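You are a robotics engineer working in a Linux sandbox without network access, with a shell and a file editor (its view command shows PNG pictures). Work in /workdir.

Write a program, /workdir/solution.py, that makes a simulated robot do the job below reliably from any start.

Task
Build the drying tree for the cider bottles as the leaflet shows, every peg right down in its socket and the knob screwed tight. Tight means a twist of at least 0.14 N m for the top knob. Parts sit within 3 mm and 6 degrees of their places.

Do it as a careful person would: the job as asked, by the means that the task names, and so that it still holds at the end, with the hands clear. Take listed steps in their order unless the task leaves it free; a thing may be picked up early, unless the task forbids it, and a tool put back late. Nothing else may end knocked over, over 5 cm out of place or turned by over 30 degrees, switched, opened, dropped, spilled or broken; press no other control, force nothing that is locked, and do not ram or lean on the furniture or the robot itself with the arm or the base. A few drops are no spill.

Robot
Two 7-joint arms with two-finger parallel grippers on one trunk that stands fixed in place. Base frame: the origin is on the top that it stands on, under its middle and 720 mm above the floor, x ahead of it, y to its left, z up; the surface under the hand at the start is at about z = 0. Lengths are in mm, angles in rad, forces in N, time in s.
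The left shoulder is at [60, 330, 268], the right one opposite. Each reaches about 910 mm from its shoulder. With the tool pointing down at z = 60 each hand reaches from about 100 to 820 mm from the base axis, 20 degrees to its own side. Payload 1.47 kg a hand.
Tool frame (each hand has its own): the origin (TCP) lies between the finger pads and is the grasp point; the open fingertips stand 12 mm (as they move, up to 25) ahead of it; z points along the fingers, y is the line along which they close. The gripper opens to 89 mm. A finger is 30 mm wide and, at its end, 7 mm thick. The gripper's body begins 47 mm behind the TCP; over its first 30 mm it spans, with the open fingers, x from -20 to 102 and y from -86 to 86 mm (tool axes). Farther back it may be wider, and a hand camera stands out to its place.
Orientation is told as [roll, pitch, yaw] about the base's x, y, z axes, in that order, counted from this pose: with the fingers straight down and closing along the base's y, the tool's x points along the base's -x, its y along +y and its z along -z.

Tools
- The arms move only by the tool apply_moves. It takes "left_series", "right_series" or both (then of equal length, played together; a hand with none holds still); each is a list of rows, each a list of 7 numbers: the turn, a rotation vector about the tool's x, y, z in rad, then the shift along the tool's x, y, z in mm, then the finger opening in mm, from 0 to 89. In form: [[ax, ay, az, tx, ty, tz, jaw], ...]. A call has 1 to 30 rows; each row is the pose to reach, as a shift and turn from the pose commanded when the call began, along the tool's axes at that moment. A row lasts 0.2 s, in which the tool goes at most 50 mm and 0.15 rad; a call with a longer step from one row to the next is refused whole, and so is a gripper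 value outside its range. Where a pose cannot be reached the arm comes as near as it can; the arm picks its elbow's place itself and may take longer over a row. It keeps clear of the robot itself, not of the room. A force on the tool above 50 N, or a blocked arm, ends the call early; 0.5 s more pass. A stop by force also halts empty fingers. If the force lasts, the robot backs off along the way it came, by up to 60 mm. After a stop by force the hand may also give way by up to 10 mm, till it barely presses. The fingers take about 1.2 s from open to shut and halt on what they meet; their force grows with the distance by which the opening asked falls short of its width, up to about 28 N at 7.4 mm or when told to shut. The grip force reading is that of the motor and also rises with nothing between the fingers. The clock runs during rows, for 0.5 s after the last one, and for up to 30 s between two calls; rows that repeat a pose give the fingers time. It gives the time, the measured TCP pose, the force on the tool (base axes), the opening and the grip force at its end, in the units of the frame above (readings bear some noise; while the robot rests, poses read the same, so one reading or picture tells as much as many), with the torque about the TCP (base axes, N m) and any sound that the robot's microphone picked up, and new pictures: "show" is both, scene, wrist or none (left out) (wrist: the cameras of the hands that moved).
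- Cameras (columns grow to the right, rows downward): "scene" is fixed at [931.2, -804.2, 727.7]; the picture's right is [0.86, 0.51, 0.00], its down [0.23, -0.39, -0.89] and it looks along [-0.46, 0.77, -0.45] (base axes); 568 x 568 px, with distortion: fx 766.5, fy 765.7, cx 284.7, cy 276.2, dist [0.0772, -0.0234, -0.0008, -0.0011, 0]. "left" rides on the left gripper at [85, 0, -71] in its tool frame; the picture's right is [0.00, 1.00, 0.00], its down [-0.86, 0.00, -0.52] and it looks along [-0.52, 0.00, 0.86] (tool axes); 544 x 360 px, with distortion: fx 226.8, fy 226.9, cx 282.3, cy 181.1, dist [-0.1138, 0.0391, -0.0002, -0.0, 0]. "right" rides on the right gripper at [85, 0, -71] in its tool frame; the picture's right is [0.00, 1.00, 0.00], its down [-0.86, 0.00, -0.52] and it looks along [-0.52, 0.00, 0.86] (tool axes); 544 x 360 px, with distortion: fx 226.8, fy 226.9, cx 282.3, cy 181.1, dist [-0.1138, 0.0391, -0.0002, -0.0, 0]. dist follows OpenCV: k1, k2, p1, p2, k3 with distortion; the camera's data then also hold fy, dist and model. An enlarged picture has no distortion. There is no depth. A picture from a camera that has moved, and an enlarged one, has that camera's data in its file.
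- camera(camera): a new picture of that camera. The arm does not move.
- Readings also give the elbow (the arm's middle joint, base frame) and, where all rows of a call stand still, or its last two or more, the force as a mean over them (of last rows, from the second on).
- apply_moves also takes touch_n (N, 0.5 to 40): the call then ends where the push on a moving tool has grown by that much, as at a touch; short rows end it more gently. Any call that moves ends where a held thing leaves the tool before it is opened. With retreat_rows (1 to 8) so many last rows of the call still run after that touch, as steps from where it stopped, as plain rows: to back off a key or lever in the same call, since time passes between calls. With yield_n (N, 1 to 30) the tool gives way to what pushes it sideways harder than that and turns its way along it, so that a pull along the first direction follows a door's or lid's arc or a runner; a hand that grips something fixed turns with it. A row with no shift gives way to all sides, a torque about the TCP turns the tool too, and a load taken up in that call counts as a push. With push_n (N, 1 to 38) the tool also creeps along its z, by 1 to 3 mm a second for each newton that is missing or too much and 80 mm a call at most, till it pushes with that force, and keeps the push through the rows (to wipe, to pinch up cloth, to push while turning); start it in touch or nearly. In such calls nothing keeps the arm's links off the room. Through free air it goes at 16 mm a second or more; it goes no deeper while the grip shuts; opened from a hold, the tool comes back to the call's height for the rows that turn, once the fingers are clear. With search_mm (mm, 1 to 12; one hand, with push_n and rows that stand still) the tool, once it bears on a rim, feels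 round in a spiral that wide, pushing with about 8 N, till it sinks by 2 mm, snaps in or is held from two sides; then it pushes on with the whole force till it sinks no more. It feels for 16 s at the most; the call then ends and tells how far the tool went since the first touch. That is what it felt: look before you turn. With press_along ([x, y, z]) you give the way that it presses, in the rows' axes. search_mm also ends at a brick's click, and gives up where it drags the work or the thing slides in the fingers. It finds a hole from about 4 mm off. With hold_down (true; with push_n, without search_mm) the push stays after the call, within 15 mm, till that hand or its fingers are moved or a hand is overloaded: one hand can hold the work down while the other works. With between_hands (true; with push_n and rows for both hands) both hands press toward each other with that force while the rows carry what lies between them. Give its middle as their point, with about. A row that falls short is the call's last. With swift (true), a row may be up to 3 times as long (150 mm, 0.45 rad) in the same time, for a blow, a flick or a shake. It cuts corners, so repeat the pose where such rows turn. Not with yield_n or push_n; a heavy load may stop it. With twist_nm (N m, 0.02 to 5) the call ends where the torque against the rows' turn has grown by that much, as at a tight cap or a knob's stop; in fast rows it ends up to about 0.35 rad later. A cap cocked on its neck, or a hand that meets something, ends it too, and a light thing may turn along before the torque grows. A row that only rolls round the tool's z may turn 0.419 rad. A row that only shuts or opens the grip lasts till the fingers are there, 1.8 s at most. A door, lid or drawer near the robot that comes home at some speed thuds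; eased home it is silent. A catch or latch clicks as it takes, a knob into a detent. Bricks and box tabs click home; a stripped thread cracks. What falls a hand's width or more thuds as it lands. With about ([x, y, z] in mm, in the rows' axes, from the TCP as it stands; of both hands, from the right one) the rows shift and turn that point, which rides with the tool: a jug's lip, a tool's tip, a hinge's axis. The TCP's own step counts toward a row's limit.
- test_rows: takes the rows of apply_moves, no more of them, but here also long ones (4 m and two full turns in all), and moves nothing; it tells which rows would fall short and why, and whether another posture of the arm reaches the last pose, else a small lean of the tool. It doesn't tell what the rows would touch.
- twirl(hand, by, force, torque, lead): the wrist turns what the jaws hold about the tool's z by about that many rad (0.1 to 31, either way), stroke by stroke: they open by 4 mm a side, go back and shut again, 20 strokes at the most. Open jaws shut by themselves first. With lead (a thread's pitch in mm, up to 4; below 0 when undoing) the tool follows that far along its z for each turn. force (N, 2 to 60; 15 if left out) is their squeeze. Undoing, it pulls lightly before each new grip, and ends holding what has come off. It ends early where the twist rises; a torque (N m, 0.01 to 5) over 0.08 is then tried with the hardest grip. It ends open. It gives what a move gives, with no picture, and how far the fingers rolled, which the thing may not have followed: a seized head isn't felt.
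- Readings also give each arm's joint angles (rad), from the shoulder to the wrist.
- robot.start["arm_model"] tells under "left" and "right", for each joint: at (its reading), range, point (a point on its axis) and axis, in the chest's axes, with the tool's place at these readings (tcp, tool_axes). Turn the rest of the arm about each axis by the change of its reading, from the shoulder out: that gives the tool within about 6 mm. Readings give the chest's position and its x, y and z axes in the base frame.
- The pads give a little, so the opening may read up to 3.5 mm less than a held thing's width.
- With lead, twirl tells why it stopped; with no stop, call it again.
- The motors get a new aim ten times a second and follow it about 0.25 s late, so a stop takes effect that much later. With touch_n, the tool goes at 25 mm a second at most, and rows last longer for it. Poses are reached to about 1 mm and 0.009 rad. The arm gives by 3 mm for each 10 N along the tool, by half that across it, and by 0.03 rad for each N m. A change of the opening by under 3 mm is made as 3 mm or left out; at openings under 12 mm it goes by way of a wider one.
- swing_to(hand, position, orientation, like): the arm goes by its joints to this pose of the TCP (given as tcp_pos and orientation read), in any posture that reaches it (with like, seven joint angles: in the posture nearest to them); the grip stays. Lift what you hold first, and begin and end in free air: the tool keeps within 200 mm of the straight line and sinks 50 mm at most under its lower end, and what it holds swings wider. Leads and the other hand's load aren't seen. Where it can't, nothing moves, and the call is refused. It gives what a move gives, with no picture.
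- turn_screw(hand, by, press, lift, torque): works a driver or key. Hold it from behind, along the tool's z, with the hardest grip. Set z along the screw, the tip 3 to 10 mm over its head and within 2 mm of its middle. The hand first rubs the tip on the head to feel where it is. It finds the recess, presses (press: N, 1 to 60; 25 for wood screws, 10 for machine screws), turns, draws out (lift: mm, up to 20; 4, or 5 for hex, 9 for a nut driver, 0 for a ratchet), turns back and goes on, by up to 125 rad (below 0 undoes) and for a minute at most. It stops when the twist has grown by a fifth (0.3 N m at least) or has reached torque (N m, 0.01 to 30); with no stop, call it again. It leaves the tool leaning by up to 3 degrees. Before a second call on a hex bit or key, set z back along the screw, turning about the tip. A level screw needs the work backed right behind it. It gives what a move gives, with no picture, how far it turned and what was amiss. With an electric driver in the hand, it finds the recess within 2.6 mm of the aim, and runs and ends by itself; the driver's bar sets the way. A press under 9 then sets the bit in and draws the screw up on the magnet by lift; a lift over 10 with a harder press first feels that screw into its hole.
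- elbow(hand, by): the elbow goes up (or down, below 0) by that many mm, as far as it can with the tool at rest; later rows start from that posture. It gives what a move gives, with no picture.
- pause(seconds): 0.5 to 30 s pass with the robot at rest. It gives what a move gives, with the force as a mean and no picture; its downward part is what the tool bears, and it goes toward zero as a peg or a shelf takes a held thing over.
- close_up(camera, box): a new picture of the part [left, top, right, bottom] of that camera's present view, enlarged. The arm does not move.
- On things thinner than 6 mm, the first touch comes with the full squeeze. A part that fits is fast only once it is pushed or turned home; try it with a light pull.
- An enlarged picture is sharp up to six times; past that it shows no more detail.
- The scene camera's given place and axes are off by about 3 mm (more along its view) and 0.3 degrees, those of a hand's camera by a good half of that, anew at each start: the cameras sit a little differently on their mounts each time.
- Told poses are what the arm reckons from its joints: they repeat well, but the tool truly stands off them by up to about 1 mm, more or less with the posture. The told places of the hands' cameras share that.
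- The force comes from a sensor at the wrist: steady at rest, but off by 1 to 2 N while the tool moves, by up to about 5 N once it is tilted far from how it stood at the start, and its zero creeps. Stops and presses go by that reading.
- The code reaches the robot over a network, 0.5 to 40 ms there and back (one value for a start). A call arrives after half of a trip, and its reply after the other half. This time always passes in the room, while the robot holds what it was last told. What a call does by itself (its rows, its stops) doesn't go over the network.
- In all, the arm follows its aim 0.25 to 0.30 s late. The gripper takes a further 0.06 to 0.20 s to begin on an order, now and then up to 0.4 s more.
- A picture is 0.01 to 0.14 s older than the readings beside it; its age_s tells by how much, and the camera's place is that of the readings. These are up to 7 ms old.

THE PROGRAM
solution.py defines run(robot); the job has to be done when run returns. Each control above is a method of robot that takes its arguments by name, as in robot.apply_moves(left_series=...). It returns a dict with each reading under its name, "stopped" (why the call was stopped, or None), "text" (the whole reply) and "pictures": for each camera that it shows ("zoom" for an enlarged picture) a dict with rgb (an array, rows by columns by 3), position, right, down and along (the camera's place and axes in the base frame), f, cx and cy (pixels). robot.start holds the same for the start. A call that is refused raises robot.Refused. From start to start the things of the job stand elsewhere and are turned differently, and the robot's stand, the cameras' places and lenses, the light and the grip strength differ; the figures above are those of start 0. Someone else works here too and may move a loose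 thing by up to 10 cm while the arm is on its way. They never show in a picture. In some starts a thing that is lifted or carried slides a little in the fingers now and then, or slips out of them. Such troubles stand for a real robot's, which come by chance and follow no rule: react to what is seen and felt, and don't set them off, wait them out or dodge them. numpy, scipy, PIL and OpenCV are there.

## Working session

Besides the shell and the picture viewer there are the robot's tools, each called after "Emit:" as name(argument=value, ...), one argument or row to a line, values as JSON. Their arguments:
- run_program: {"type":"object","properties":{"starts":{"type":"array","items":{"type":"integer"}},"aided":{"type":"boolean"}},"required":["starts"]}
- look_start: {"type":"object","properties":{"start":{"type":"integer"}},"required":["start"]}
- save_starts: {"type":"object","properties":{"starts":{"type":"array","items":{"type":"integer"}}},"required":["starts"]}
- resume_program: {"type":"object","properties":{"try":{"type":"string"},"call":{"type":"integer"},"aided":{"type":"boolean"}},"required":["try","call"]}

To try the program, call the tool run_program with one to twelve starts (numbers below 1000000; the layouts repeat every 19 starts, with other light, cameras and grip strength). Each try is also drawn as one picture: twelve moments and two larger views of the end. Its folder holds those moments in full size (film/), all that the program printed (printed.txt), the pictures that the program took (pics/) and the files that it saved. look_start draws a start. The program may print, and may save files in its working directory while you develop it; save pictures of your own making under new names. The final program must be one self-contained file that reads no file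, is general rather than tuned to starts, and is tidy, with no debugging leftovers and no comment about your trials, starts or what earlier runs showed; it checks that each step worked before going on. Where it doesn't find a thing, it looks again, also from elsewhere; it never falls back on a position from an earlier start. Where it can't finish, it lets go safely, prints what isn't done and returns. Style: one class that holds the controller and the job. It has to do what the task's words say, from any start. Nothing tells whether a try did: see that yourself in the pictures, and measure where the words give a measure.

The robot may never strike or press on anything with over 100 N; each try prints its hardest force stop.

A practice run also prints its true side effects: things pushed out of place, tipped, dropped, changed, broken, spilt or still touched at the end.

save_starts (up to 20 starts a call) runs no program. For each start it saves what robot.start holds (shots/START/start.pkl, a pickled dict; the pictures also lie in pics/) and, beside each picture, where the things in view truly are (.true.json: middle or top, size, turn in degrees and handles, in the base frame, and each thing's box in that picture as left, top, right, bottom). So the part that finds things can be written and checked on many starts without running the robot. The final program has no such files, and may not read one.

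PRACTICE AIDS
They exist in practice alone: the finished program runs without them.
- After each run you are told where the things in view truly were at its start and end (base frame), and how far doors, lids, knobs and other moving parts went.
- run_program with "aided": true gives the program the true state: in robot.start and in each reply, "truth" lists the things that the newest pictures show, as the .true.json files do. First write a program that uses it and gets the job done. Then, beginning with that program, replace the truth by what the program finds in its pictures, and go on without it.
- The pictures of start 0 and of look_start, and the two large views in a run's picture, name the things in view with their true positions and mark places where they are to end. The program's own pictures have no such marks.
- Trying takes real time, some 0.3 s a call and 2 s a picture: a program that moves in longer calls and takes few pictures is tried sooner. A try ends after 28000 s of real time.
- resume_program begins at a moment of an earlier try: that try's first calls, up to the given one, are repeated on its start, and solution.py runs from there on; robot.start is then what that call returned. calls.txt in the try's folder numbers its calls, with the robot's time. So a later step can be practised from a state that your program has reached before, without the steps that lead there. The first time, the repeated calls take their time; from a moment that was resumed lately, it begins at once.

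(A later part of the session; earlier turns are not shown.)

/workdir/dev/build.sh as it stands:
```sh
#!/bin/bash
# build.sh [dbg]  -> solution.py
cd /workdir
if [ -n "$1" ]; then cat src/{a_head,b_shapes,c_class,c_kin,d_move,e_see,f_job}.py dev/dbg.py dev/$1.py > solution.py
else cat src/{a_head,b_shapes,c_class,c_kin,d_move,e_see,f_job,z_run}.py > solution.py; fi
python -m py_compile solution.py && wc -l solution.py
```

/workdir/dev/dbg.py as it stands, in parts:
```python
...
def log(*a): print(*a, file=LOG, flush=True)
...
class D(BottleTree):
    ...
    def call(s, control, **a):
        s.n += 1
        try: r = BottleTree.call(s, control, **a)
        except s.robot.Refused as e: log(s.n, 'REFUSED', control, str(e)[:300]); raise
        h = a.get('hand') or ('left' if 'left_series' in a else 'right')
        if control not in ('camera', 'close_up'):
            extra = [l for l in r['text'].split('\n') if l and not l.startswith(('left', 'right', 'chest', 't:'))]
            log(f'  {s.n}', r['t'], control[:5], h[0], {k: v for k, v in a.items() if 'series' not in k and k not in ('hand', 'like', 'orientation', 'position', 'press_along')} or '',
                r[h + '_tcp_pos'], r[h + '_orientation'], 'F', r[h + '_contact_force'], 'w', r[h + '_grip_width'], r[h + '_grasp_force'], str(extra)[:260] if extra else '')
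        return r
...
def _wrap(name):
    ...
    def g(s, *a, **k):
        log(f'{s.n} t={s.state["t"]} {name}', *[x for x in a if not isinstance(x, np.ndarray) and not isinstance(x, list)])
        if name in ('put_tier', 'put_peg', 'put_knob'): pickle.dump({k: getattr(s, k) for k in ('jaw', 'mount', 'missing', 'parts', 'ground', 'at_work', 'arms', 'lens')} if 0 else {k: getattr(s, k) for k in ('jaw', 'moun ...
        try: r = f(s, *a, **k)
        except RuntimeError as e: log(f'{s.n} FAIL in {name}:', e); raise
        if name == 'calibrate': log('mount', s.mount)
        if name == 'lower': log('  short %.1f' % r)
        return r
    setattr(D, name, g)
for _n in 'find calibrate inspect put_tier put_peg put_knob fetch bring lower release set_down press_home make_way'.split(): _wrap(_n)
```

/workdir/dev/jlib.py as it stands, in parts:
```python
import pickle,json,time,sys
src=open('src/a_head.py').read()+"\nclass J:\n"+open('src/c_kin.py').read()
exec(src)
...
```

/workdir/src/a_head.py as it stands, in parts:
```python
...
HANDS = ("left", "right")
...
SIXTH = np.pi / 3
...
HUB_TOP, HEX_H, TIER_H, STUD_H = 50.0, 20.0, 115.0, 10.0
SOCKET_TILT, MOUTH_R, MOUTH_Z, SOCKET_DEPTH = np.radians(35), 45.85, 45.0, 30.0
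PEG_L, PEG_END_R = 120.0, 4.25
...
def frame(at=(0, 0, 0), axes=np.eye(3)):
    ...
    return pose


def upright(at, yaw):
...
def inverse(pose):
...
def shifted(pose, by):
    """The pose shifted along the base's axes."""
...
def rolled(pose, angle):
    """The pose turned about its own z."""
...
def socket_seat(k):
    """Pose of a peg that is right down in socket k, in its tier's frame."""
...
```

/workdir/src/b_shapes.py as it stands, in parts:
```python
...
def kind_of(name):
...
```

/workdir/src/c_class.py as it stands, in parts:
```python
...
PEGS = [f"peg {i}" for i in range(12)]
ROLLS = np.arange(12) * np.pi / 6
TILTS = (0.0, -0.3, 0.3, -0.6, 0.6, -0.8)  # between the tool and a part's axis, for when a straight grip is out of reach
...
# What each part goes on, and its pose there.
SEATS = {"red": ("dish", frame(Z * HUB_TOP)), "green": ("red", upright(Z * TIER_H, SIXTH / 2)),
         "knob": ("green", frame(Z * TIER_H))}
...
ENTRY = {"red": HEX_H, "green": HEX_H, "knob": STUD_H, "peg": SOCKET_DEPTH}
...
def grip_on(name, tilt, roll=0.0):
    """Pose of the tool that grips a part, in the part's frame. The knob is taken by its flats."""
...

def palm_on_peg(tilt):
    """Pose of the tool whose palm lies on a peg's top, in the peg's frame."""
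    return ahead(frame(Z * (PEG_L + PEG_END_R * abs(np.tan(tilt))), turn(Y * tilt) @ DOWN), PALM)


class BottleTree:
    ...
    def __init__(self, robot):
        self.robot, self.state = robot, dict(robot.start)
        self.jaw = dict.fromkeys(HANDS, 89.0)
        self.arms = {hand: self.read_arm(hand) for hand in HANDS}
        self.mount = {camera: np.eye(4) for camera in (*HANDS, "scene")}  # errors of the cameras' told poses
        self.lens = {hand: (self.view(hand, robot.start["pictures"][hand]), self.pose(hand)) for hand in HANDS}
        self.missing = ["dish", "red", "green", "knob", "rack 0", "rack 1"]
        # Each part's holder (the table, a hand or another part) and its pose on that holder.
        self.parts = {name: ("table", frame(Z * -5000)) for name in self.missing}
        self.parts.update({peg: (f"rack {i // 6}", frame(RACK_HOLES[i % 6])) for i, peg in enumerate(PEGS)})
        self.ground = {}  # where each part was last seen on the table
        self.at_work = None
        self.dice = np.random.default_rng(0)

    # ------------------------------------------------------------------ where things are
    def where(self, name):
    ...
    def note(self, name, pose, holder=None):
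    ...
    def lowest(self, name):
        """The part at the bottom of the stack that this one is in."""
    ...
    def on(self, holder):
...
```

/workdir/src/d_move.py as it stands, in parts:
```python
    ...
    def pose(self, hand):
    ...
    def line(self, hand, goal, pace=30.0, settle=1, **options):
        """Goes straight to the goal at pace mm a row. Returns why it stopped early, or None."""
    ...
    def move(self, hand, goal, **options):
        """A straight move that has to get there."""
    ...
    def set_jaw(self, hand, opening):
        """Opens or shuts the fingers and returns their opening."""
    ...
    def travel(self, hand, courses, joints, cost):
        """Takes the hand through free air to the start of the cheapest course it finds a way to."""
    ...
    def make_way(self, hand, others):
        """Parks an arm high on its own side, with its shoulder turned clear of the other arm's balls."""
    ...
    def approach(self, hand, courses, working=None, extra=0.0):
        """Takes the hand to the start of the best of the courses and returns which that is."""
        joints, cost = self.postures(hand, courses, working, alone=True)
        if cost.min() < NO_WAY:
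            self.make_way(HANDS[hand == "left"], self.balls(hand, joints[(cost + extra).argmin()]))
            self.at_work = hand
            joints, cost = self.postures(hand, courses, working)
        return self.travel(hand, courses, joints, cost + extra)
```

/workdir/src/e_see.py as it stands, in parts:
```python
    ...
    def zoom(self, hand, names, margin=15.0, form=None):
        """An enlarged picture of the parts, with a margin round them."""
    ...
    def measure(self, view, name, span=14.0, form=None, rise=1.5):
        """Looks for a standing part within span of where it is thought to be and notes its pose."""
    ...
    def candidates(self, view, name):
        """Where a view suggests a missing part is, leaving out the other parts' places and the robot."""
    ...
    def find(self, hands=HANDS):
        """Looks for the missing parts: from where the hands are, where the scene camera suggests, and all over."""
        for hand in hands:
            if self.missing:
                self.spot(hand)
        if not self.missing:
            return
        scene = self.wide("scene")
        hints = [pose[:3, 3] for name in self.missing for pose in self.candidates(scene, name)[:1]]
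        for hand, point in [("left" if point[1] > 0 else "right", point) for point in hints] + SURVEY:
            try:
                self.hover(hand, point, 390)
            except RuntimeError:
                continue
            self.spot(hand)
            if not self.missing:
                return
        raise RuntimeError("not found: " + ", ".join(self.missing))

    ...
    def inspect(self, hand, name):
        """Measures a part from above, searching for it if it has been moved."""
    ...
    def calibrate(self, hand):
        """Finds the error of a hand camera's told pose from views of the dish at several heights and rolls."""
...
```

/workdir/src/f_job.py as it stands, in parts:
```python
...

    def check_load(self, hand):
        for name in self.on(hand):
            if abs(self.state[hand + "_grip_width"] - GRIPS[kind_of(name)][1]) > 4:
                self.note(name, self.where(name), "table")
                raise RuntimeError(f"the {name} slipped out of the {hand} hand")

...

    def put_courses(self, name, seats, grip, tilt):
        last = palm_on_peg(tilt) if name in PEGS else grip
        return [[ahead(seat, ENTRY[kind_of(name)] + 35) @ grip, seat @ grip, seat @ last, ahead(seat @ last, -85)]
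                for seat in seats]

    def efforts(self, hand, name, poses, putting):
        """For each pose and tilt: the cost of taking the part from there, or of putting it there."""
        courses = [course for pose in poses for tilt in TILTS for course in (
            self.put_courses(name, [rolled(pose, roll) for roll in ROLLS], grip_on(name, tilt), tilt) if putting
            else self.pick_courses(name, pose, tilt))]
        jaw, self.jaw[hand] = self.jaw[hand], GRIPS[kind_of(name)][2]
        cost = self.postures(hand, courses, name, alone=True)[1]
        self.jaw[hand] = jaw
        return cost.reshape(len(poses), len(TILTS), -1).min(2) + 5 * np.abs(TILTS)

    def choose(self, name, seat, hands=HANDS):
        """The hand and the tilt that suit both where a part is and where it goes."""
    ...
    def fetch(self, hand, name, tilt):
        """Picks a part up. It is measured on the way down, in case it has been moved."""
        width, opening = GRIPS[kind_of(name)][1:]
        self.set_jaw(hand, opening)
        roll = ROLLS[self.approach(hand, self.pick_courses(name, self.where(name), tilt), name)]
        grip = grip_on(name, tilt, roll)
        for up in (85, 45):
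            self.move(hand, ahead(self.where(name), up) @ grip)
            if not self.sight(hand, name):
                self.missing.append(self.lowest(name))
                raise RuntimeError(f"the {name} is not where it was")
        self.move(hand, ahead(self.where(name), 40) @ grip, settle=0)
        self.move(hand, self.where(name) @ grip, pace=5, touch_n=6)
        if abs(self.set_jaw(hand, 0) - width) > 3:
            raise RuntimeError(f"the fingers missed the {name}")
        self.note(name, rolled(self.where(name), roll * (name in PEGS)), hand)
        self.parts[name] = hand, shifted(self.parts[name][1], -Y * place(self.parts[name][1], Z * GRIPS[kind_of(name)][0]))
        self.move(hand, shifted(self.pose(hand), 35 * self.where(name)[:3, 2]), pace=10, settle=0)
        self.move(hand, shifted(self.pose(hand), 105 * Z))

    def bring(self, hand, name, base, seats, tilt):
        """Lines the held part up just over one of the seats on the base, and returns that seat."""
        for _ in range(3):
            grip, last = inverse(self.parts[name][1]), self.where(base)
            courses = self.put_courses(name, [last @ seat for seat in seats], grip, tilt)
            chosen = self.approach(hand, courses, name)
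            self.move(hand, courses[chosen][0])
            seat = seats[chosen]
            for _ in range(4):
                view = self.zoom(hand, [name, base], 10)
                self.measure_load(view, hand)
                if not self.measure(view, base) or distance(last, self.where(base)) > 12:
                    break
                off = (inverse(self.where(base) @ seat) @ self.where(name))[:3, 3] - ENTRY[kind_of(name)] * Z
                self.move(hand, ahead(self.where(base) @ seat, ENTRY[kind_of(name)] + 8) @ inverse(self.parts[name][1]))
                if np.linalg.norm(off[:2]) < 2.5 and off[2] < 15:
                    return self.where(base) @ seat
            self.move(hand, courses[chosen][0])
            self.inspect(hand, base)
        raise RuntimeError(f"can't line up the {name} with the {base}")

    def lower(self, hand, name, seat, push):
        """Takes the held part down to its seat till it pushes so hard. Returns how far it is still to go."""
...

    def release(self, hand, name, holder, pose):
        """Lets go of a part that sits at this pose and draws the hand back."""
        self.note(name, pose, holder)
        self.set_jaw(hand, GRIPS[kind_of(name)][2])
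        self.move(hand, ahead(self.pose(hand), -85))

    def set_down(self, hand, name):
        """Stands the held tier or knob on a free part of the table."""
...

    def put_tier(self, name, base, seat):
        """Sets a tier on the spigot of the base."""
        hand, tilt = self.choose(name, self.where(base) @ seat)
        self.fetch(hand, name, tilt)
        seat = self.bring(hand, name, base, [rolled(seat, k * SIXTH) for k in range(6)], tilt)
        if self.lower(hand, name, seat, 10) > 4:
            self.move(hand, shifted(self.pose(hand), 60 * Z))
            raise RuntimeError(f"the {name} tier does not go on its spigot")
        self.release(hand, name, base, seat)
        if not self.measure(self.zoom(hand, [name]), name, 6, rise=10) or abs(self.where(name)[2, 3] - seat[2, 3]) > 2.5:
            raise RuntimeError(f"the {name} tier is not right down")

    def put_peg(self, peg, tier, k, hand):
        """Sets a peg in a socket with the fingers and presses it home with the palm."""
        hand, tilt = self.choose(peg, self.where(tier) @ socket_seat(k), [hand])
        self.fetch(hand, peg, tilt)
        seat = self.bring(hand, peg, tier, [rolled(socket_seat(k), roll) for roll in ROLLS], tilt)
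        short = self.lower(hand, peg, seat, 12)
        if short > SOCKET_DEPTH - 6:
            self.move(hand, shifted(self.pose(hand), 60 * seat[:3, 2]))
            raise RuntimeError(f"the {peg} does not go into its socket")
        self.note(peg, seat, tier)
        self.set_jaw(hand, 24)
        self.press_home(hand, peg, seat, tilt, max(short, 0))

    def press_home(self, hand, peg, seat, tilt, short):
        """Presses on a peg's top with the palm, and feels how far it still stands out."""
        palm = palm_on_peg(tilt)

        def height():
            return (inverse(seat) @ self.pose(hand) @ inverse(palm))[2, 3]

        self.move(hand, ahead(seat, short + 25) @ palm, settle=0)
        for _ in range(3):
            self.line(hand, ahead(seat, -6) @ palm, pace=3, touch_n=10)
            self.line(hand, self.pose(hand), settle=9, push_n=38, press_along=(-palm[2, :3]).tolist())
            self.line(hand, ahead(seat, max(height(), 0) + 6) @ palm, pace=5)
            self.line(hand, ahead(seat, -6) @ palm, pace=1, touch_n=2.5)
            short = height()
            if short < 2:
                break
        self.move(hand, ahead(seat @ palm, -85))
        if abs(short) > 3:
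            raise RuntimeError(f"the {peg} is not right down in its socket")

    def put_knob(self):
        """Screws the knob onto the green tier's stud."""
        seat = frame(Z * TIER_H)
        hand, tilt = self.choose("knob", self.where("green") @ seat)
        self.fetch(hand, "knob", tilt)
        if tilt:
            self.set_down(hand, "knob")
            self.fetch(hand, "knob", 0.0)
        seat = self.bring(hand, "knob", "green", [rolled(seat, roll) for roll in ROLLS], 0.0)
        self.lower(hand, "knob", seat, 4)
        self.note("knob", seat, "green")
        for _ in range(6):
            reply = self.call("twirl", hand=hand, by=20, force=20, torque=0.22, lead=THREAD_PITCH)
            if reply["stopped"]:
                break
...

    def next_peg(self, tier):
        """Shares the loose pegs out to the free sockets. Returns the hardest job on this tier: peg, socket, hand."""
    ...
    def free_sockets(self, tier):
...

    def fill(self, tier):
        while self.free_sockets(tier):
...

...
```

```bash
cd /workdir && python - <<'E'
def rep(a,b):
    global s
    assert s.count(a)>=1,a
    s=s.replace(a,b)
p='src/f_job.py'; s=open(p).read()
rep('''    def release(self''','''    def insert(self, hand, name, seat, push):
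        """Lowers the held part, and feels round for the way in if it lands on the rim. Returns how far it is still to go."""
        rim = ENTRY[kind_of(name)] - 5
        if self.lower(hand, name, seat, push) > rim:
            self.line(hand, self.pose(hand), push_n=push, search_mm=4, press_along=(-self.parts[name][1][:3, 2]).tolist())
        short = (inverse(seat) @ self.where(name))[2, 3]
        if short > rim:
            self.move(hand, shifted(self.pose(hand), 40 * seat[:3, 2]))
            raise RuntimeError(f"the {name} does not go into its place")
        return short

    def release(self''')
rep('''        if self.lower(hand, name, seat, 10) > 4:''','''        if self.insert(hand, name, seat, 10) > 4:''')
rep('''        short = self.lower(hand, peg, seat, 12)
        if short > SOCKET_DEPTH - 6:
            self.move(hand, shifted(self.pose(hand), 60 * seat[:3, 2]))
            raise RuntimeError(f"the {peg} does not go into its socket")
''','''        short = self.insert(hand, peg, seat, 12)
''')
rep('''    def check_load(self''','''    def lose(self, name):
        self.missing.append(self.lowest(name))
        raise RuntimeError(f"the {name} is not where it was")

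    def check_load(self''')
rep('''                self.missing.append(self.lowest(name))
                raise RuntimeError(f"the {name} is not where it was")
''','''                self.lose(name)
''')
open(p,'w').write(s)
p='dev/dbg.py'; s=open(p).read()
rep("log('mount', s.mount)","log('mount', s.mount[a[0]][:3, 3], 1e3 * Rotation.from_matrix(s.mount[a[0]][:3, :3]).as_rotvec())")
rep("if name == 'lower'","if name in ('lower', 'insert')")
rep("bring lower","bring insert lower")
rep(" press_home make_way"," press_home")
rep("extra = [l for l in r['text'].split('\\n') if l and not l.startswith(('left', 'right', 'chest', 't:'))]","extra = [l.replace('the force on the tool changed by as much as was asked', 'TOUCH').split('; the commanded pose')[0] for l in r['text'].split('\\n') if l and not l.startswith(('left', 'right', 'chest', 't:'))]")
rep("str(extra)[:260]","str(extra)[:400]")
open(p,'w').write(s)
E
dev/build.sh full
```

```text
1198 solution.py
```

Emit:
run_program(
  starts=[2],
  aided=true,
)

```text
start 2: the program ran to its end; ended at 107 s after 65 calls; force stops 0; side effects: tree lower is still touched; picture: runs/011_start2/film.png
truly, at the start (base frame, mm): drip dish middle [342.0, 107.0, 35.0], turned -143.0 degrees; red tier middle [294.0, -175.0, 68.0], turned -69.0 degrees; green tier middle [653.0, 153.0, 63.0], turned 165.0 degrees; bottle peg middle [150.0, -130.0, 66.0], turned 54.0 degrees; bottle peg middle [180.0, -88.0, 66.0], turned 54.0 degrees; bottle peg middle [211.0, -46.0, 66.0], turned 54.0 degrees; bottle peg middle [108.0, -99.0, 66.0], turned 54.0 degrees; bottle peg middle [138.0, -57.0, 66.0], turned 54.0 degrees; bottle peg middle [169.0, -15.0, 66.0], turned 54.0 degrees; bottle peg middle [523.0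, 243.0, 66.0], turned 25.0 degrees; bottle peg middle [570.0, 266.0, 66.0], turned 25.0 degrees; bottle peg middle [617.0, 288.0, 66.0], turned 25.0 degrees; bottle peg middle [501.0, 290.0, 66.0], turned 25.0 degrees; bottle peg middle [548.0, 313.0, 66.0], turned 25.0 degrees; bottle peg middle [595.0, 335.0, 66.0], turned 25.0 degrees; top knob middle [695.0, 367.0, 18.0], turned 76.0 degrees
truly, at the end (base frame, mm): drip dish middle [342.0, 107.0, 35.0], turned -143.0 degrees; red tier middle [342.0, 107.0, 171.0], turned -50.0 degrees; green tier middle [653.0, 153.0, 63.0], turned 165.0 degrees; bottle peg middle [150.0, -130.0, 66.0], turned 54.0 degrees; bottle peg middle [180.0, -88.0, 66.0], turned 54.0 degrees; bottle peg middle [211.0, -46.0, 66.0], turned 54.0 degrees; bottle peg middle [108.0, -99.0, 66.0], turned 54.0 degrees; bottle peg middle [138.0, -57.0, 66.0], turned 54.0 degrees; bottle peg middle [169.0, -15.0, 66.0], turned 54.0 degrees; bottle peg middle [523.0, 243.0, 66.0], turned 25.0 degrees; bottle peg middle [570.0, 266.0, 66.0], turned 25.0 degrees; bottle peg middle [617.0, 288.0, 66.0], turned 25.0 degrees; bottle peg middle [501.0, 290.0, 66.0], turned 25.0 degrees; bottle peg middle [548.0, 313.0, 66.0], turned 25.0 degrees; bottle peg middle [595.0, 335.0, 66.0], turned 25.0 degrees; top knob middle [695.0, 367.0, 18.0], turned 76.0 degrees
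FAILED the red does not go into its place
calls 65 t 106.6 cpu 6
```

```bash
cd /workdir/runs/011_start2 && grep -n mount log.txt; sed -n '/inspect right/,$p' log.txt | cut -c1-500
```

```text
27:mount [2.04 0.78 1.93] [ 1.89  0.64 -0.53]
47:mount [1.19 1.24 3.66] [-2.59 -2.3  -1.99]
41 t=56.5 inspect right dish
  42 58.1 swing r  [293.5, 107.0, 233.1] [-0.002, 0.003, -3.136] F [0.0, 0.5, -0.2] w 88.7 0.0 
  travel right cost 0.1 posture off 0.02
  43 measure dish True share 0.95 [339.84 108.16   0.26] yaw -0.0 moved [-3.47  1.25 -2.3 ] err [-2.13  1.16  0.26] yaw -7.0 tilt 0.0/0
  44 measure dish True share 0.94 [339.61 108.04  -0.18] yaw 6.7 moved [-0.23 -0.11 -0.44] err [-2.31  1.03 -0.18] yaw -0.3 tilt 0.1/0
44 t=58.1 put_tier red dish
44 t=58.1 fetch left red 0.0
  45 60.5 apply l  [299.9, 570.6, 419.9] [0.0, 0.002, -2.356] F [-0.3, 0.3, -0.1] w 88.7 0.2 
  46 63.5 swing r  [300.0, -570.9, 420.0] [0.0, -0.002, 2.36] F [0.2, 0.2, 0.1] w 88.7 0.0 
  travel right cost -45.0 posture off 0.03
  47 67.2 swing l  [293.5, -170.0, 187.9] [-0.002, 0.002, 1.944] F [0.1, 0.3, -0.4] w 88.7 0.0 
  travel left cost 0.0 posture off 0.01
  48 68.9 apply l  [291.5, -171.2, 187.9] [-0.002, 0.002, 1.944] F [0.1, 0.2, 0.0] w 88.7 0.1 
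  49 measure red True share 0.90 [ 291.87 -175.16    0.14] yaw -8.8 moved [-1.12 -4.81 -2.55] err [-2.12 -0.1  -0.36] yaw 0.2 tilt 0.1/0
  50 70.5 apply l  [291.5, -174.9, 145.0] [-0.005, -0.003, 1.935] F [-0.1, 0.0, 0.2] w 88.7 0.1 
  51 measure red True share 0.84 [ 292.22 -175.06    0.18] yaw -8.8 moved [0.35 0.1  0.04] err [-1.82  0.03 -0.32] yaw 0.2 tilt 0.1/0
  52 71.7 apply l  [292.0, -173.9, 139.0] [0.005, 0.0, 1.944] F [-0.2, 0.1, -0.1] w 88.7 0.0 
  53 74.0 apply l {'touch_n': 6} [293.3, -176.3, 101.4] [0.0, 0.002, 1.941] F [0.2, 0.1, 0.1] w 88.7 0.1 
  54 76.0 apply l  [293.5, -176.0, 101.3] [0.002, 0.002, 1.941] F [0.0, 0.2, 0.3] w 42.0 27.0 
  55 77.3 apply l  [292.3, -175.5, 136.3] [0.0, 0.002, 1.941] F [0.0, 0.2, -1.4] w 42.0 27.3 
  56 78.9 apply l  [292.6, -176.2, 241.5] [0.0, 0.002, 1.941] F [0.0, 0.2, -1.3] w 42.0 27.2 
56 t=78.9 bring left red dish 0.0
  57 81.4 swing l  [340.9, 106.8, 206.5] [0.005, 0.002, 2.212] F [-0.1, 0.4, -1.3] w 42.0 26.9 
  travel left cost 0.4 posture off 0.01
  58 82.3 apply l  [341.0, 106.8, 206.5] [0.005, 0.002, 2.212] F [-0.1, 0.4, -1.3] w 42.0 27.1 
  59 load red True shares [0.78 0.78] slid [ 0.05  0.99 -0.09] [0.14 0.1  0.12] err [-1.61  0.27 -0.03] yaw -0.4 tilt 0.2/0
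  59 measure dish True share 0.93 [340.36 106.93   0.2 ] yaw 6.7 moved [ 0.52 -1.23 -0.07] err [-1.65 -0.04  0.2 ] yaw -0.3 tilt 0.1/0
  60 83.7 apply l  [342.1, 105.9, 179.1] [0.002, -0.007, 2.211] F [-0.4, 0.2, -1.2] w 42.0 27.0 
  61 load red True shares [0.79 0.79] slid [0.04 0.03 0.14] [ 0.06  0.07 -0.06] err [-1.56 -0.4  -0.57] yaw -0.4 tilt 0.3/1
  61 measure dish True share 0.95 [340.38 106.79  -0.01] yaw 6.7 moved [ 0.02 -0.14 -0.21] err [-1.62 -0.18 -0.01] yaw -0.3 tilt 0.1/0
  62 85.8 apply l  [341.9, 107.2, 179.0] [0.005, 0.002, 2.212] F [-0.1, 0.2, -1.3] w 42.0 27.1 
62 t=85.8 insert left red 10
62 t=85.8 lower left red 10
  63 88.3 apply l {'touch_n': 10} [342.0, 106.8, 168.6] [0.005, 0.007, 2.212] F [1.3, -1.1, 0.2] w 42.0 27.4 ['stopped in row 10 (left hand): TOUCH']
  short 17.4
  64 105.5 apply l {'push_n': 10, 'search_mm': 4} [343.0, 106.2, 166.6] [0.007, 0.0, 2.215] F [-0.9, -0.1, 6.0] w 42.0 26.3 ['the left tool went since the first touch: [0.4, -0.6, -1.5]']
  65 106.6 apply l  [342.0, 106.7, 203.1] [0.003, -0.002, 2.215] F [-0.1, 0.1, -1.5] w 42.0 26.5 
65 FAIL in insert: the red does not go into its place
65 FAIL in put_tier: the red does not go into its place
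```

```bash
cd /workdir && python - <<'E'
p='src/c_class.py'; s=open(p).read()
s=s.replace('"red": ("dish", frame(Z * HUB_TOP))','"red": ("dish", upright(Z * HUB_TOP, SIXTH / 2))')
open(p,'w').write(s)
E
dev/build.sh full
```

```text
1198 solution.py
```

Emit:
run_program(
  starts=[2],
  aided=true,
)

```text
start 2: the program ran to its end; ended at 393 s after 246 calls; force stops 0; side effects: none; picture: runs/012_start2/film.png
truly, at the start (base frame, mm): drip dish middle [342.0, 107.0, 35.0], turned -143.0 degrees; red tier middle [294.0, -175.0, 68.0], turned -69.0 degrees; green tier middle [653.0, 153.0, 63.0], turned 165.0 degrees; bottle peg middle [150.0, -130.0, 66.0], turned 54.0 degrees; bottle peg middle [180.0, -88.0, 66.0], turned 54.0 degrees; bottle peg middle [211.0, -46.0, 66.0], turned 54.0 degrees; bottle peg middle [108.0, -99.0, 66.0], turned 54.0 degrees; bottle peg middle [138.0, -57.0, 66.0], turned 54.0 degrees; bottle peg middle [169.0, -15.0, 66.0], turned 54.0 degrees; bottle peg middle [523.0, 243.0, 66.0], turned 25.0 degrees; bottle peg middle [570.0, 266.0, 66.0], turned 25.0 degrees; bottle peg middle [617.0, 288.0, 66.0], turned 25.0 degrees; bottle peg middle [501.0, 290.0, 66.0], turned 25.0 degrees; bottle peg middle [548.0, 313.0, 66.0], turned 25.0 degrees; bottle peg middle [595.0, 335.0, 66.0], turned 25.0 degrees; top knob middle [695.0, 367.0, 18.0], turned 76.0 degrees
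truly, at the end (base frame, mm): drip dish middle [342.0, 107.0, 35.0], turned -143.0 degrees; red tier middle [341.0, 107.0, 118.0], turned -24.0 degrees; green tier middle [559.0, 133.0, 63.0], turned 168.0 degrees; bottle peg middle [149.0, -130.0, 66.0], turned 54.0 degrees; bottle peg middle [334.0, 170.0, 122.0], turned 161.0 degrees; bottle peg middle [210.0, -46.0, 66.0], turned 54.0 degrees; bottle peg middle [289.0, 70.0, 121.0], turned 36.0 degrees; bottle peg middle [138.0, -57.0, 66.0], turned 54.0 degrees; bottle peg middle [282.0, 133.0, 121.0], turned 67.0 degrees; bottle peg middle [523.0, 243.0, 66.0], turned 25.0 degrees; bottle peg middle [393.0, 145.0, 121.0], turned 38.0 degrees; bottle peg middle [400.0, 81.0, 121.0], turned 11.0 degrees; bottle peg middle [501.0, 290.0, 66.0], turned 25.0 degrees; bottle peg middle [548.0, 313.0, 66.0], turned 25.0 degrees; bottle peg middle [348.0, 44.0, 121.0], turned -19.0 degrees; top knob middle [695.0, 367.0, 18.0], turned 76.0 degrees
FAILED the green is not where it was
calls 246 t 392.6 cpu 46
```

```bash
cd /workdir/runs/012_start2 && awk '/put_peg/{n++} n==1' log.txt | cut -c1-260; grep -E "put_|short|TOUCH|push_n" log.txt | cut -c1-200 | sed -n '12,200p'; tail -8 log.txt | cut -c1-200
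```

```text
66 t=93.5 put_peg peg 8 red 1 left
66 t=93.5 fetch left peg 8 0.0
  67 101.3 apply l  [341.4, 108.0, 234.7] [0.004, 0.0, 2.733] F [-0.2, 0.0, -0.1] w 35.9 0.0 
  68 102.3 swing l  [322.0, 66.2, 264.0] [0.07, 0.093, 2.565] F [-0.1, 0.2, 0.1] w 35.9 0.0 
  69 104.0 swing l  [273.8, 12.8, 241.3] [0.05, 0.021, 2.462] F [0.0, 0.2, -0.1] w 35.9 0.1 
  70 105.1 swing l  [179.1, -82.7, 197.2] [-0.005, 0.002, 1.988] F [0.2, 0.2, 0.1] w 35.9 0.0 
  travel left cost 1.6 posture off 0.04
  71 106.8 apply l  [179.5, -83.7, 197.5] [0.006, 0.0, 1.997] F [-0.1, 0.3, 0.0] w 35.9 0.1 
  72 measure rack 1 True share 0.92 [157.51 -72.17  -0.05] yaw 54.0 moved [-0.77 -4.3  -1.64] 
  72 lean peg 8 share 0.76 err [-1.27  0.55 -0.08] yaw  tilt 0.0/0
  73 108.2 apply l  [178.6, -87.2, 156.3] [-0.004, 0.0, 1.988] F [0.0, 0.2, 0.1] w 35.9 0.2 
  74 measure rack 1 True share 0.94 [157.88 -72.31   0.31] yaw 54.0 moved [ 0.37 -0.14  0.37] 
  74 lean peg 8 share 0.79 err [-0.93  0.37  0.27] yaw  tilt 0.1/0
  75 109.2 apply l  [179.4, -87.4, 151.7] [0.005, -0.002, 1.988] F [-0.3, 0.2, 0.2] w 35.9 0.0 
  76 111.8 apply l {'touch_n': 6} [179.5, -88.0, 110.7] [0.005, -0.002, 1.988] F [0.0, 0.1, 0.2] w 35.9 0.1 
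  77 113.3 apply l  [179.6, -88.0, 110.7] [0.003, -0.002, 1.997] F [0.2, 0.4, 0.3] w 12.0 27.4 
  78 114.7 apply l  [178.9, -87.9, 146.1] [0.005, -0.002, 1.997] F [-0.1, 0.2, -0.3] w 12.0 27.6 
  79 116.2 apply l  [179.1, -87.7, 250.9] [0.005, -0.002, 1.997] F [0.0, 0.1, -0.1] w 12.0 28.1 
79 t=116.2 bring left peg 8 red 0.0
  80 118.4 swing l  [476.1, 29.8, 582.0] [0.381, 0.643, 2.74] F [-0.1, 0.1, 0.1] w 12.0 28.0 
  81 119.8 swing l  [416.9, 156.3, 498.2] [0.482, 0.255, -2.964] F [-0.3, 0.4, -0.1] w 12.0 28.2 
  82 121.5 swing l  [325.9, 231.7, 208.9] [0.544, -0.295, -2.573] F [0.1, 0.2, 0.0] w 12.0 27.8 
  travel left cost 1.7 posture off 0.03
  83 122.5 apply l  [325.7, 231.8, 209.6] [0.544, -0.293, -2.574] F [0.0, 0.3, -0.2] w 12.0 27.7 
  84 load peg 8 True shares [0.8 0.8] slid [ 0.59 -0.37 -0.3 ] [ 0.17 -0.31  0.  ] err [-0.65 -0.    0.19] yaw  tilt 34.9/35
  84 measure red True share 0.86 [340.89 107.26  49.98] yaw 37.0 moved [ 0.34  0.36 -0.17] err [-1.14 -0.08 -0.52] yaw 0.0 tilt 0.3/0
  85 124.0 apply l  [327.2, 216.3, 187.7] [0.545, -0.293, -2.566] F [0.0, 0.2, 0.3] w 12.0 28.2 
  86 load peg 8 True shares [0.78 0.69] slid [-0.42 -0.23  0.03] [-0.07  0.2  -0.  ] err [-1.24  0.44  0.28] yaw  tilt 34.9/35
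  86 measure red True share 0.85 [340.88 107.13  50.25] yaw 37.1 moved [-0.01 -0.14  0.27] err [-1.11 -0.11 -0.25] yaw 0.1 tilt 0.2/0
  87 125.5 apply l  [328.3, 215.6, 187.7] [0.545, -0.295, -2.566] F [0.0, 0.2, 0.1] w 12.0 28.4 
87 t=125.5 insert left peg 8 12
87 t=125.5 lower left peg 8 12
  88 130.4 apply l {'touch_n': 12} [330.6, 195.3, 158.1] [0.543, -0.291, -2.566] F [-0.5, 0.7, 1.3] w 12.0 28.4 ['stopped in row 22 (left hand): TOUCH']
  short 1.9
  short 1.9
  89 131.8 apply l  [330.6, 195.3, 158.1] [0.543, -0.291, -2.566] F [-0.1, -0.1, 0.0] w 23.6 0.0 
89 t=131.8 press_home left peg 8 0.0 1.8970853081106895
  90 132.5 apply l  [329.6, 192.6, 153.2] [0.543, -0.291, -2.574] F [-0.1, 0.2, 0.0] w 23.6 0.0 
  91 135.4 apply l {'touch_n': 10} [333.4, 178.0, 132.2] [0.543, -0.286, -2.574] F [-0.2, 1.4, 0.9] w 23.6 0.0 ['stopped in row 12 (left hand): TOUCH']
  92 137.9 apply l {'push_n': 38} [340.1, 177.3, 132.4] [0.559, -0.271, -2.567] F [-4.7, 23.3, 30.3] w 23.6 0.1 
  93 139.3 apply l  [330.8, 177.2, 131.9] [0.537, -0.293, -2.573] F [0.0, 13.2, 18.3] w 23.6 0.0 
  94 140.4 apply l {'touch_n': 2.5} [331.5, 177.8, 132.3] [0.54, -0.292, -2.571] F [0.2, 2.2, 1.5] w 23.6 0.1 ['stopped in row 3 (left hand): TOUCH']
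  95 141.7 apply l  [325.4, 224.9, 200.9] [0.54, -0.292, -2.571] F [0.2, 0.1, 0.0] w 23.6 0.1 
95 t=141.7 put_peg peg 11 red 2 right
  117 181.6 apply r {'touch_n': 12} [257.7, 143.5, 157.1] [0.541, -0.274, -1.508] F [-0.3, 0.6, 0.9] w 12.0 28.3 ['stopped in row 24 (right hand): TOUCH']
  short 3.3
  short 3.3
  121 189.4 apply r {'push_n': 38} [274.6, 145.1, 128.4] [0.55, -0.258, -1.503] F [-20.5, 7.3, 31.4] w 23.6 0.1 
  123 192.1 apply r {'touch_n': 2.5} [273.8, 135.3, 131.2] [0.543, -0.292, -1.525] F [-0.9, 0.8, 2.1] w 23.6 0.2 ['stopped in row 4 (right hand): TOUCH']
124 t=193.4 put_peg peg 2 red 0 left
  149 232.3 apply l {'touch_n': 12} [421.9, 167.4, 174.1] [0.328, -0.517, -3.094] F [-2.0, -1.0, -1.4] w 12.0 27.5 ['stopped in row 15 (left hand): TOUCH']
  short 20.6
  short 20.6
  152 237.3 apply l {'touch_n': 10} [406.9, 156.0, 147.3] [0.339, -0.516, -3.108] F [0.1, 0.6, -0.1] w 23.6 0.0 ['stopped in row 13 (left hand): TOUCH']
  153 239.9 apply l {'push_n': 38} [404.1, 148.9, 128.7] [0.351, -0.489, -3.098] F [15.8, 14.1, 30.7] w 23.6 0.0 
  155 242.2 apply l {'touch_n': 2.5} [397.5, 150.4, 132.4] [0.334, -0.518, -3.105] F [0.4, 1.0, 1.7] w 23.6 0.1 ['stopped in row 3 (left hand): TOUCH']
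156 t=243.6 put_peg peg 5 red 4 left
  176 278.7 apply l {'touch_n': 12} [350.4, 18.7, 158.7] [-0.339, -0.511, 2.297] F [-0.1, 0.0, 0.7] w 12.0 27.6 ['stopped in row 24 (left hand): TOUCH']
  short 2.2
  short 2.2
  179 284.2 apply l {'touch_n': 10} [348.8, 34.2, 131.4] [-0.333, -0.506, 2.29] F [0.2, 0.0, 1.2] w 23.6 0.0 ['stopped in row 13 (left hand): TOUCH']
  180 286.8 apply l {'push_n': 38} [350.0, 31.1, 128.1] [-0.33, -0.473, 2.276] F [1.9, -21.1, 31.5] w 23.6 0.1 
  182 289.1 apply l {'touch_n': 2.5} [348.1, 35.5, 132.2] [-0.339, -0.524, 2.295] F [0.2, -0.8, 1.8] w 23.6 0.1 ['stopped in row 3 (left hand): TOUCH']
183 t=290.5 put_peg peg 7 red 3 left
  208 330.8 apply l {'touch_n': 12} [269.8, 54.3, 158.5] [-0.539, -0.276, 1.763] F [-0.7, -0.9, 0.8] w 12.0 28.2 ['stopped in row 23 (left hand): TOUCH']
  short 2.4
  short 2.4
  211 336.1 apply l {'touch_n': 10} [283.7, 63.2, 131.6] [-0.541, -0.277, 1.765] F [-0.6, 0.2, 1.3] w 23.6 0.0 ['stopped in row 13 (left hand): TOUCH']
  212 338.6 apply l {'push_n': 38} [287.7, 55.7, 130.0] [-0.55, -0.255, 1.749] F [-18.6, -10.9, 31.8] w 23.6 0.0 
  214 341.2 apply l {'touch_n': 2.5} [283.0, 65.3, 131.9] [-0.545, -0.288, 1.768] F [-0.9, -0.3, 2.2] w 23.6 0.1 ['stopped in row 4 (left hand): TOUCH']
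215 t=342.6 put_peg peg 4 red 5 left
  235 376.0 apply l {'touch_n': 12} [421.0, 71.8, 159.4] [0.002, -0.602, 2.726] F [0.6, -0.4, 0.6] w 12.0 28.0 ['stopped in row 24 (left hand): TOUCH']
  short 2.6
  short 2.6
  238 381.4 apply l {'touch_n': 10} [406.8, 77.3, 132.3] [0.002, -0.598, 2.719] F [0.7, -0.4, 0.9] w 23.6 0.0 ['stopped in row 13 (left hand): TOUCH']
  239 383.9 apply l {'push_n': 38} [408.5, 76.7, 130.1] [0.005, -0.562, 2.721] F [19.4, -8.4, 31.2] w 23.6 0.0 
  241 386.4 apply l {'touch_n': 2.5} [406.5, 77.8, 132.5] [0.0, -0.605, 2.717] F [1.3, -0.3, 1.3] w 23.6 0.0 ['stopped in row 4 (left hand): TOUCH']
242 t=387.7 put_tier green red
246 FAIL in put_tier: the green is not where it was
242 t=387.7 fetch left green 0.0
  243 390.1 apply l  [448.7, 58.3, 200.3] [-0.005, -0.615, 2.719] F [0.0, 0.0, -0.3] w 88.7 0.1 
  244 391.7 swing l  [650.6, 151.8, 187.1] [0.002, -0.004, 2.878] F [0.5, 1.4, -0.3] w 88.7 0.1 
  travel left cost 0.0 posture off 0.01
  245 392.6 apply l  [650.2, 152.1, 186.7] [0.0, -0.002, 2.878] F [0.1, 0.1, 0.0] w 88.7 0.0 
  246 measure green False share 0.16 [650.18 152.02   1.85] yaw -15.0 moved [0. 0. 0.] err [91.23 18.97  1.35] yaw -3.0 tilt 0.1/0
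246 FAIL in fetch: the green is not where it was
246 FAIL in put_tier: the green is not where it was
```

```bash
cd /workdir && python - <<'E'
def rep(a,b):
    global s
    assert s.count(a)>=1,a
    s=s.replace(a,b)
p='src/a_head.py'; s=open(p).read()
rep("45.85, 45.0, 30.0","45.85, 45.0, 28.0")
open(p,'w').write(s)
p='src/c_class.py'; s=open(p).read()
rep('''        self.at_work = None
''','''        self.at_work = None
        self.way_out = None  # the free pose from which the hand at work went in
''')
open(p,'w').write(s)
p='src/d_move.py'; s=open(p).read()
rep('''            self.make_way(HANDS[hand == "left"]''','''            self.way_out = None
            self.make_way(HANDS[hand == "left"]''')
rep('''        return self.travel(hand, courses, joints, cost + extra)''','''        chosen = self.travel(hand, courses, joints, cost + extra)
        self.way_out = courses[chosen][0]
        return chosen''')
open(p,'w').write(s)
p='src/e_see.py'; s=open(p).read()
rep('''        hints = [pose[:3, 3] for name in self.missing for pose in self.candidates(scene, name)[:1]]
''','''        hints = [self.ground[name][:3, 3] for name in self.missing if name in self.ground]
        hints += [pose[:3, 3] for name in self.missing for pose in self.candidates(scene, name)[:1]]
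''')
open(p,'w').write(s)
p='src/f_job.py'; s=open(p).read()
i=s.index("    def put_tier(self"); j=s.index("    def press_home(")
s=s[:i]+'''    def holding(self, names):
        """The hand that holds one of these parts, and which; or None twice."""
        return next(((self.parts[name][0], name) for name in names if self.parts[name][0] in HANDS), (None, None))

    def put_tier(self, name):
        """Sets a tier on its spigot."""
        (base, seat), hand = SEATS[name], self.holding([name])[0]
        if not hand:
            hand, tilt = self.choose(name, self.where(base) @ seat)
            self.fetch(hand, name, tilt)
        seat = self.bring(hand, name, base, [rolled(seat, k * SIXTH) for k in range(6)])
        if self.insert(hand, name, seat, 10) > 4:
            raise RuntimeError(f"the {name} tier does not go on its spigot")
        self.release(hand, name, base, seat)
        if not self.measure(self.zoom(hand, [name]), name, 6, rise=10) or abs(self.where(name)[2, 3] - seat[2, 3]) > 2.5:
            raise RuntimeError(f"the {name} tier is not right down")

    def put_peg(self, tier):
        """Sets a peg in a socket with the fingers and presses it home with the palm."""
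        hand, peg = self.holding(PEGS)
        sockets = self.free_sockets(tier)
        if not hand:
            peg, k, hand = self.next_peg(tier)
            self.fetch(hand, peg, self.choose(peg, self.where(tier) @ socket_seat(k), [hand])[1])
            sockets = [k]
        seat = self.bring(hand, peg, tier, [rolled(socket_seat(k), roll) for k in sockets for roll in ROLLS])
        short, tilt = self.insert(hand, peg, seat, 12), grip_tilt(inverse(self.parts[peg][1]))
        self.note(peg, seat, tier)
        self.set_jaw(hand, 24)
        self.press_home(hand, peg, seat, tilt, max(short, 0))

'''+s[j:]
rep('''    def put_courses(self, name, seats, grip, tilt):
        last = palm_on_peg(tilt) if''','''    def put_courses(self, name, seats, grip):
        last = palm_on_peg(grip_tilt(grip)) if''')
rep("grip_on(name, tilt), tilt) if putting","grip_on(name, tilt)) if putting")
rep("def bring(self, hand, name, base, seats, tilt):","def bring(self, hand, name, base, seats):")
rep("for seat in seats], grip, tilt)","for seat in seats], grip)")
i=s.index('        seat = frame(Z * TIER_H)\n        hand, tilt = self.choose("knob"'); j=s.index('        self.lower(hand, "knob"')
s=s[:i]+'''        seat, hand = SEATS["knob"][1], self.holding(["knob"])[0]
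        if not hand:
            hand, tilt = self.choose("knob", self.where("green") @ seat)
            self.fetch(hand, "knob", tilt)
        if abs(grip_tilt(inverse(self.parts["knob"][1]))) > 0.1:
            self.set_down(hand, "knob")
            self.fetch(hand, "knob", 0.0)
        seat = self.bring(hand, "knob", "green", [rolled(seat, roll) for roll in ROLLS])
'''+s[j:]
rep('''            if reply["stopped"]:''','''            if "torque asked" in reply["text"]:''')
rep('''            self.move(hand, shifted(self.pose(hand), 40 * seat[:3, 2]))
''','')
i=s.index("    def fill(self")
s=s[:i]+'''    def get_ready(self):
        for hand in HANDS:
            self.calibrate(hand)
        self.inspect("right", "dish")

    def back_out(self):
        """Takes the hand at work back to where it went in."""
        hand = self.at_work
        if self.way_out is not None:
            if not self.on(hand) and not self.jaw[hand]:
                self.set_jaw(hand, min(89.0, self.state[hand + "_grip_width"] + 24))
            self.line(hand, self.way_out, pace=15)

    def attempt(self, step, *arguments):
        """Does a step, trying afresh after a setback. Says whether it is done."""
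        for tried in range(5):
            try:
                if tried:
                    self.back_out()
                self.find([self.at_work] if self.at_work else HANDS)
                step(*arguments)
                return True
            except (RuntimeError, self.robot.Refused) as setback:
                print("Setback:", setback)
        return False

    def build(self):
        steps = [("finding the parts", self.get_ready), ("the red tier", self.put_tier, "red"),
                 *[("the red tier's pegs", self.put_peg, "red")] * 6, ("the green tier", self.put_tier, "green"),
                 ("the knob", self.put_knob), *[("the green tier's pegs", self.put_peg, "green")] * 6]
        for i, (_, *step) in enumerate(steps):
            if not self.attempt(*step):
                print("Not done:", ", ".join(dict.fromkeys(step[0] for step in steps[i:])))
                return
'''
open(p,'w').write(s)
p='src/c_class.py'; s=open(p).read()
rep('''def palm_on_peg(''','''def grip_tilt(grip):
    """The tilt of a tool pose against the z of the frame that it is given in."""
    return np.arctan2(grip[2, 0], -grip[2, 2])


def palm_on_peg(''')
open(p,'w').write(s)
E
python - <<'E'
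exec(open('/workdir/dev/lib.py').read())
print([grip_tilt(grip_on('peg 0',t,1.)).round(2) for t in TILTS],TILTS)
E
dev/build.sh full
```

```text
[np.float64(0.0), np.float64(-0.3), np.float64(0.3), np.float64(-0.6), np.float64(0.6), np.float64(-0.8)] (0.0, -0.3, 0.3, -0.6, 0.6, -0.8)
1236 solution.py
```

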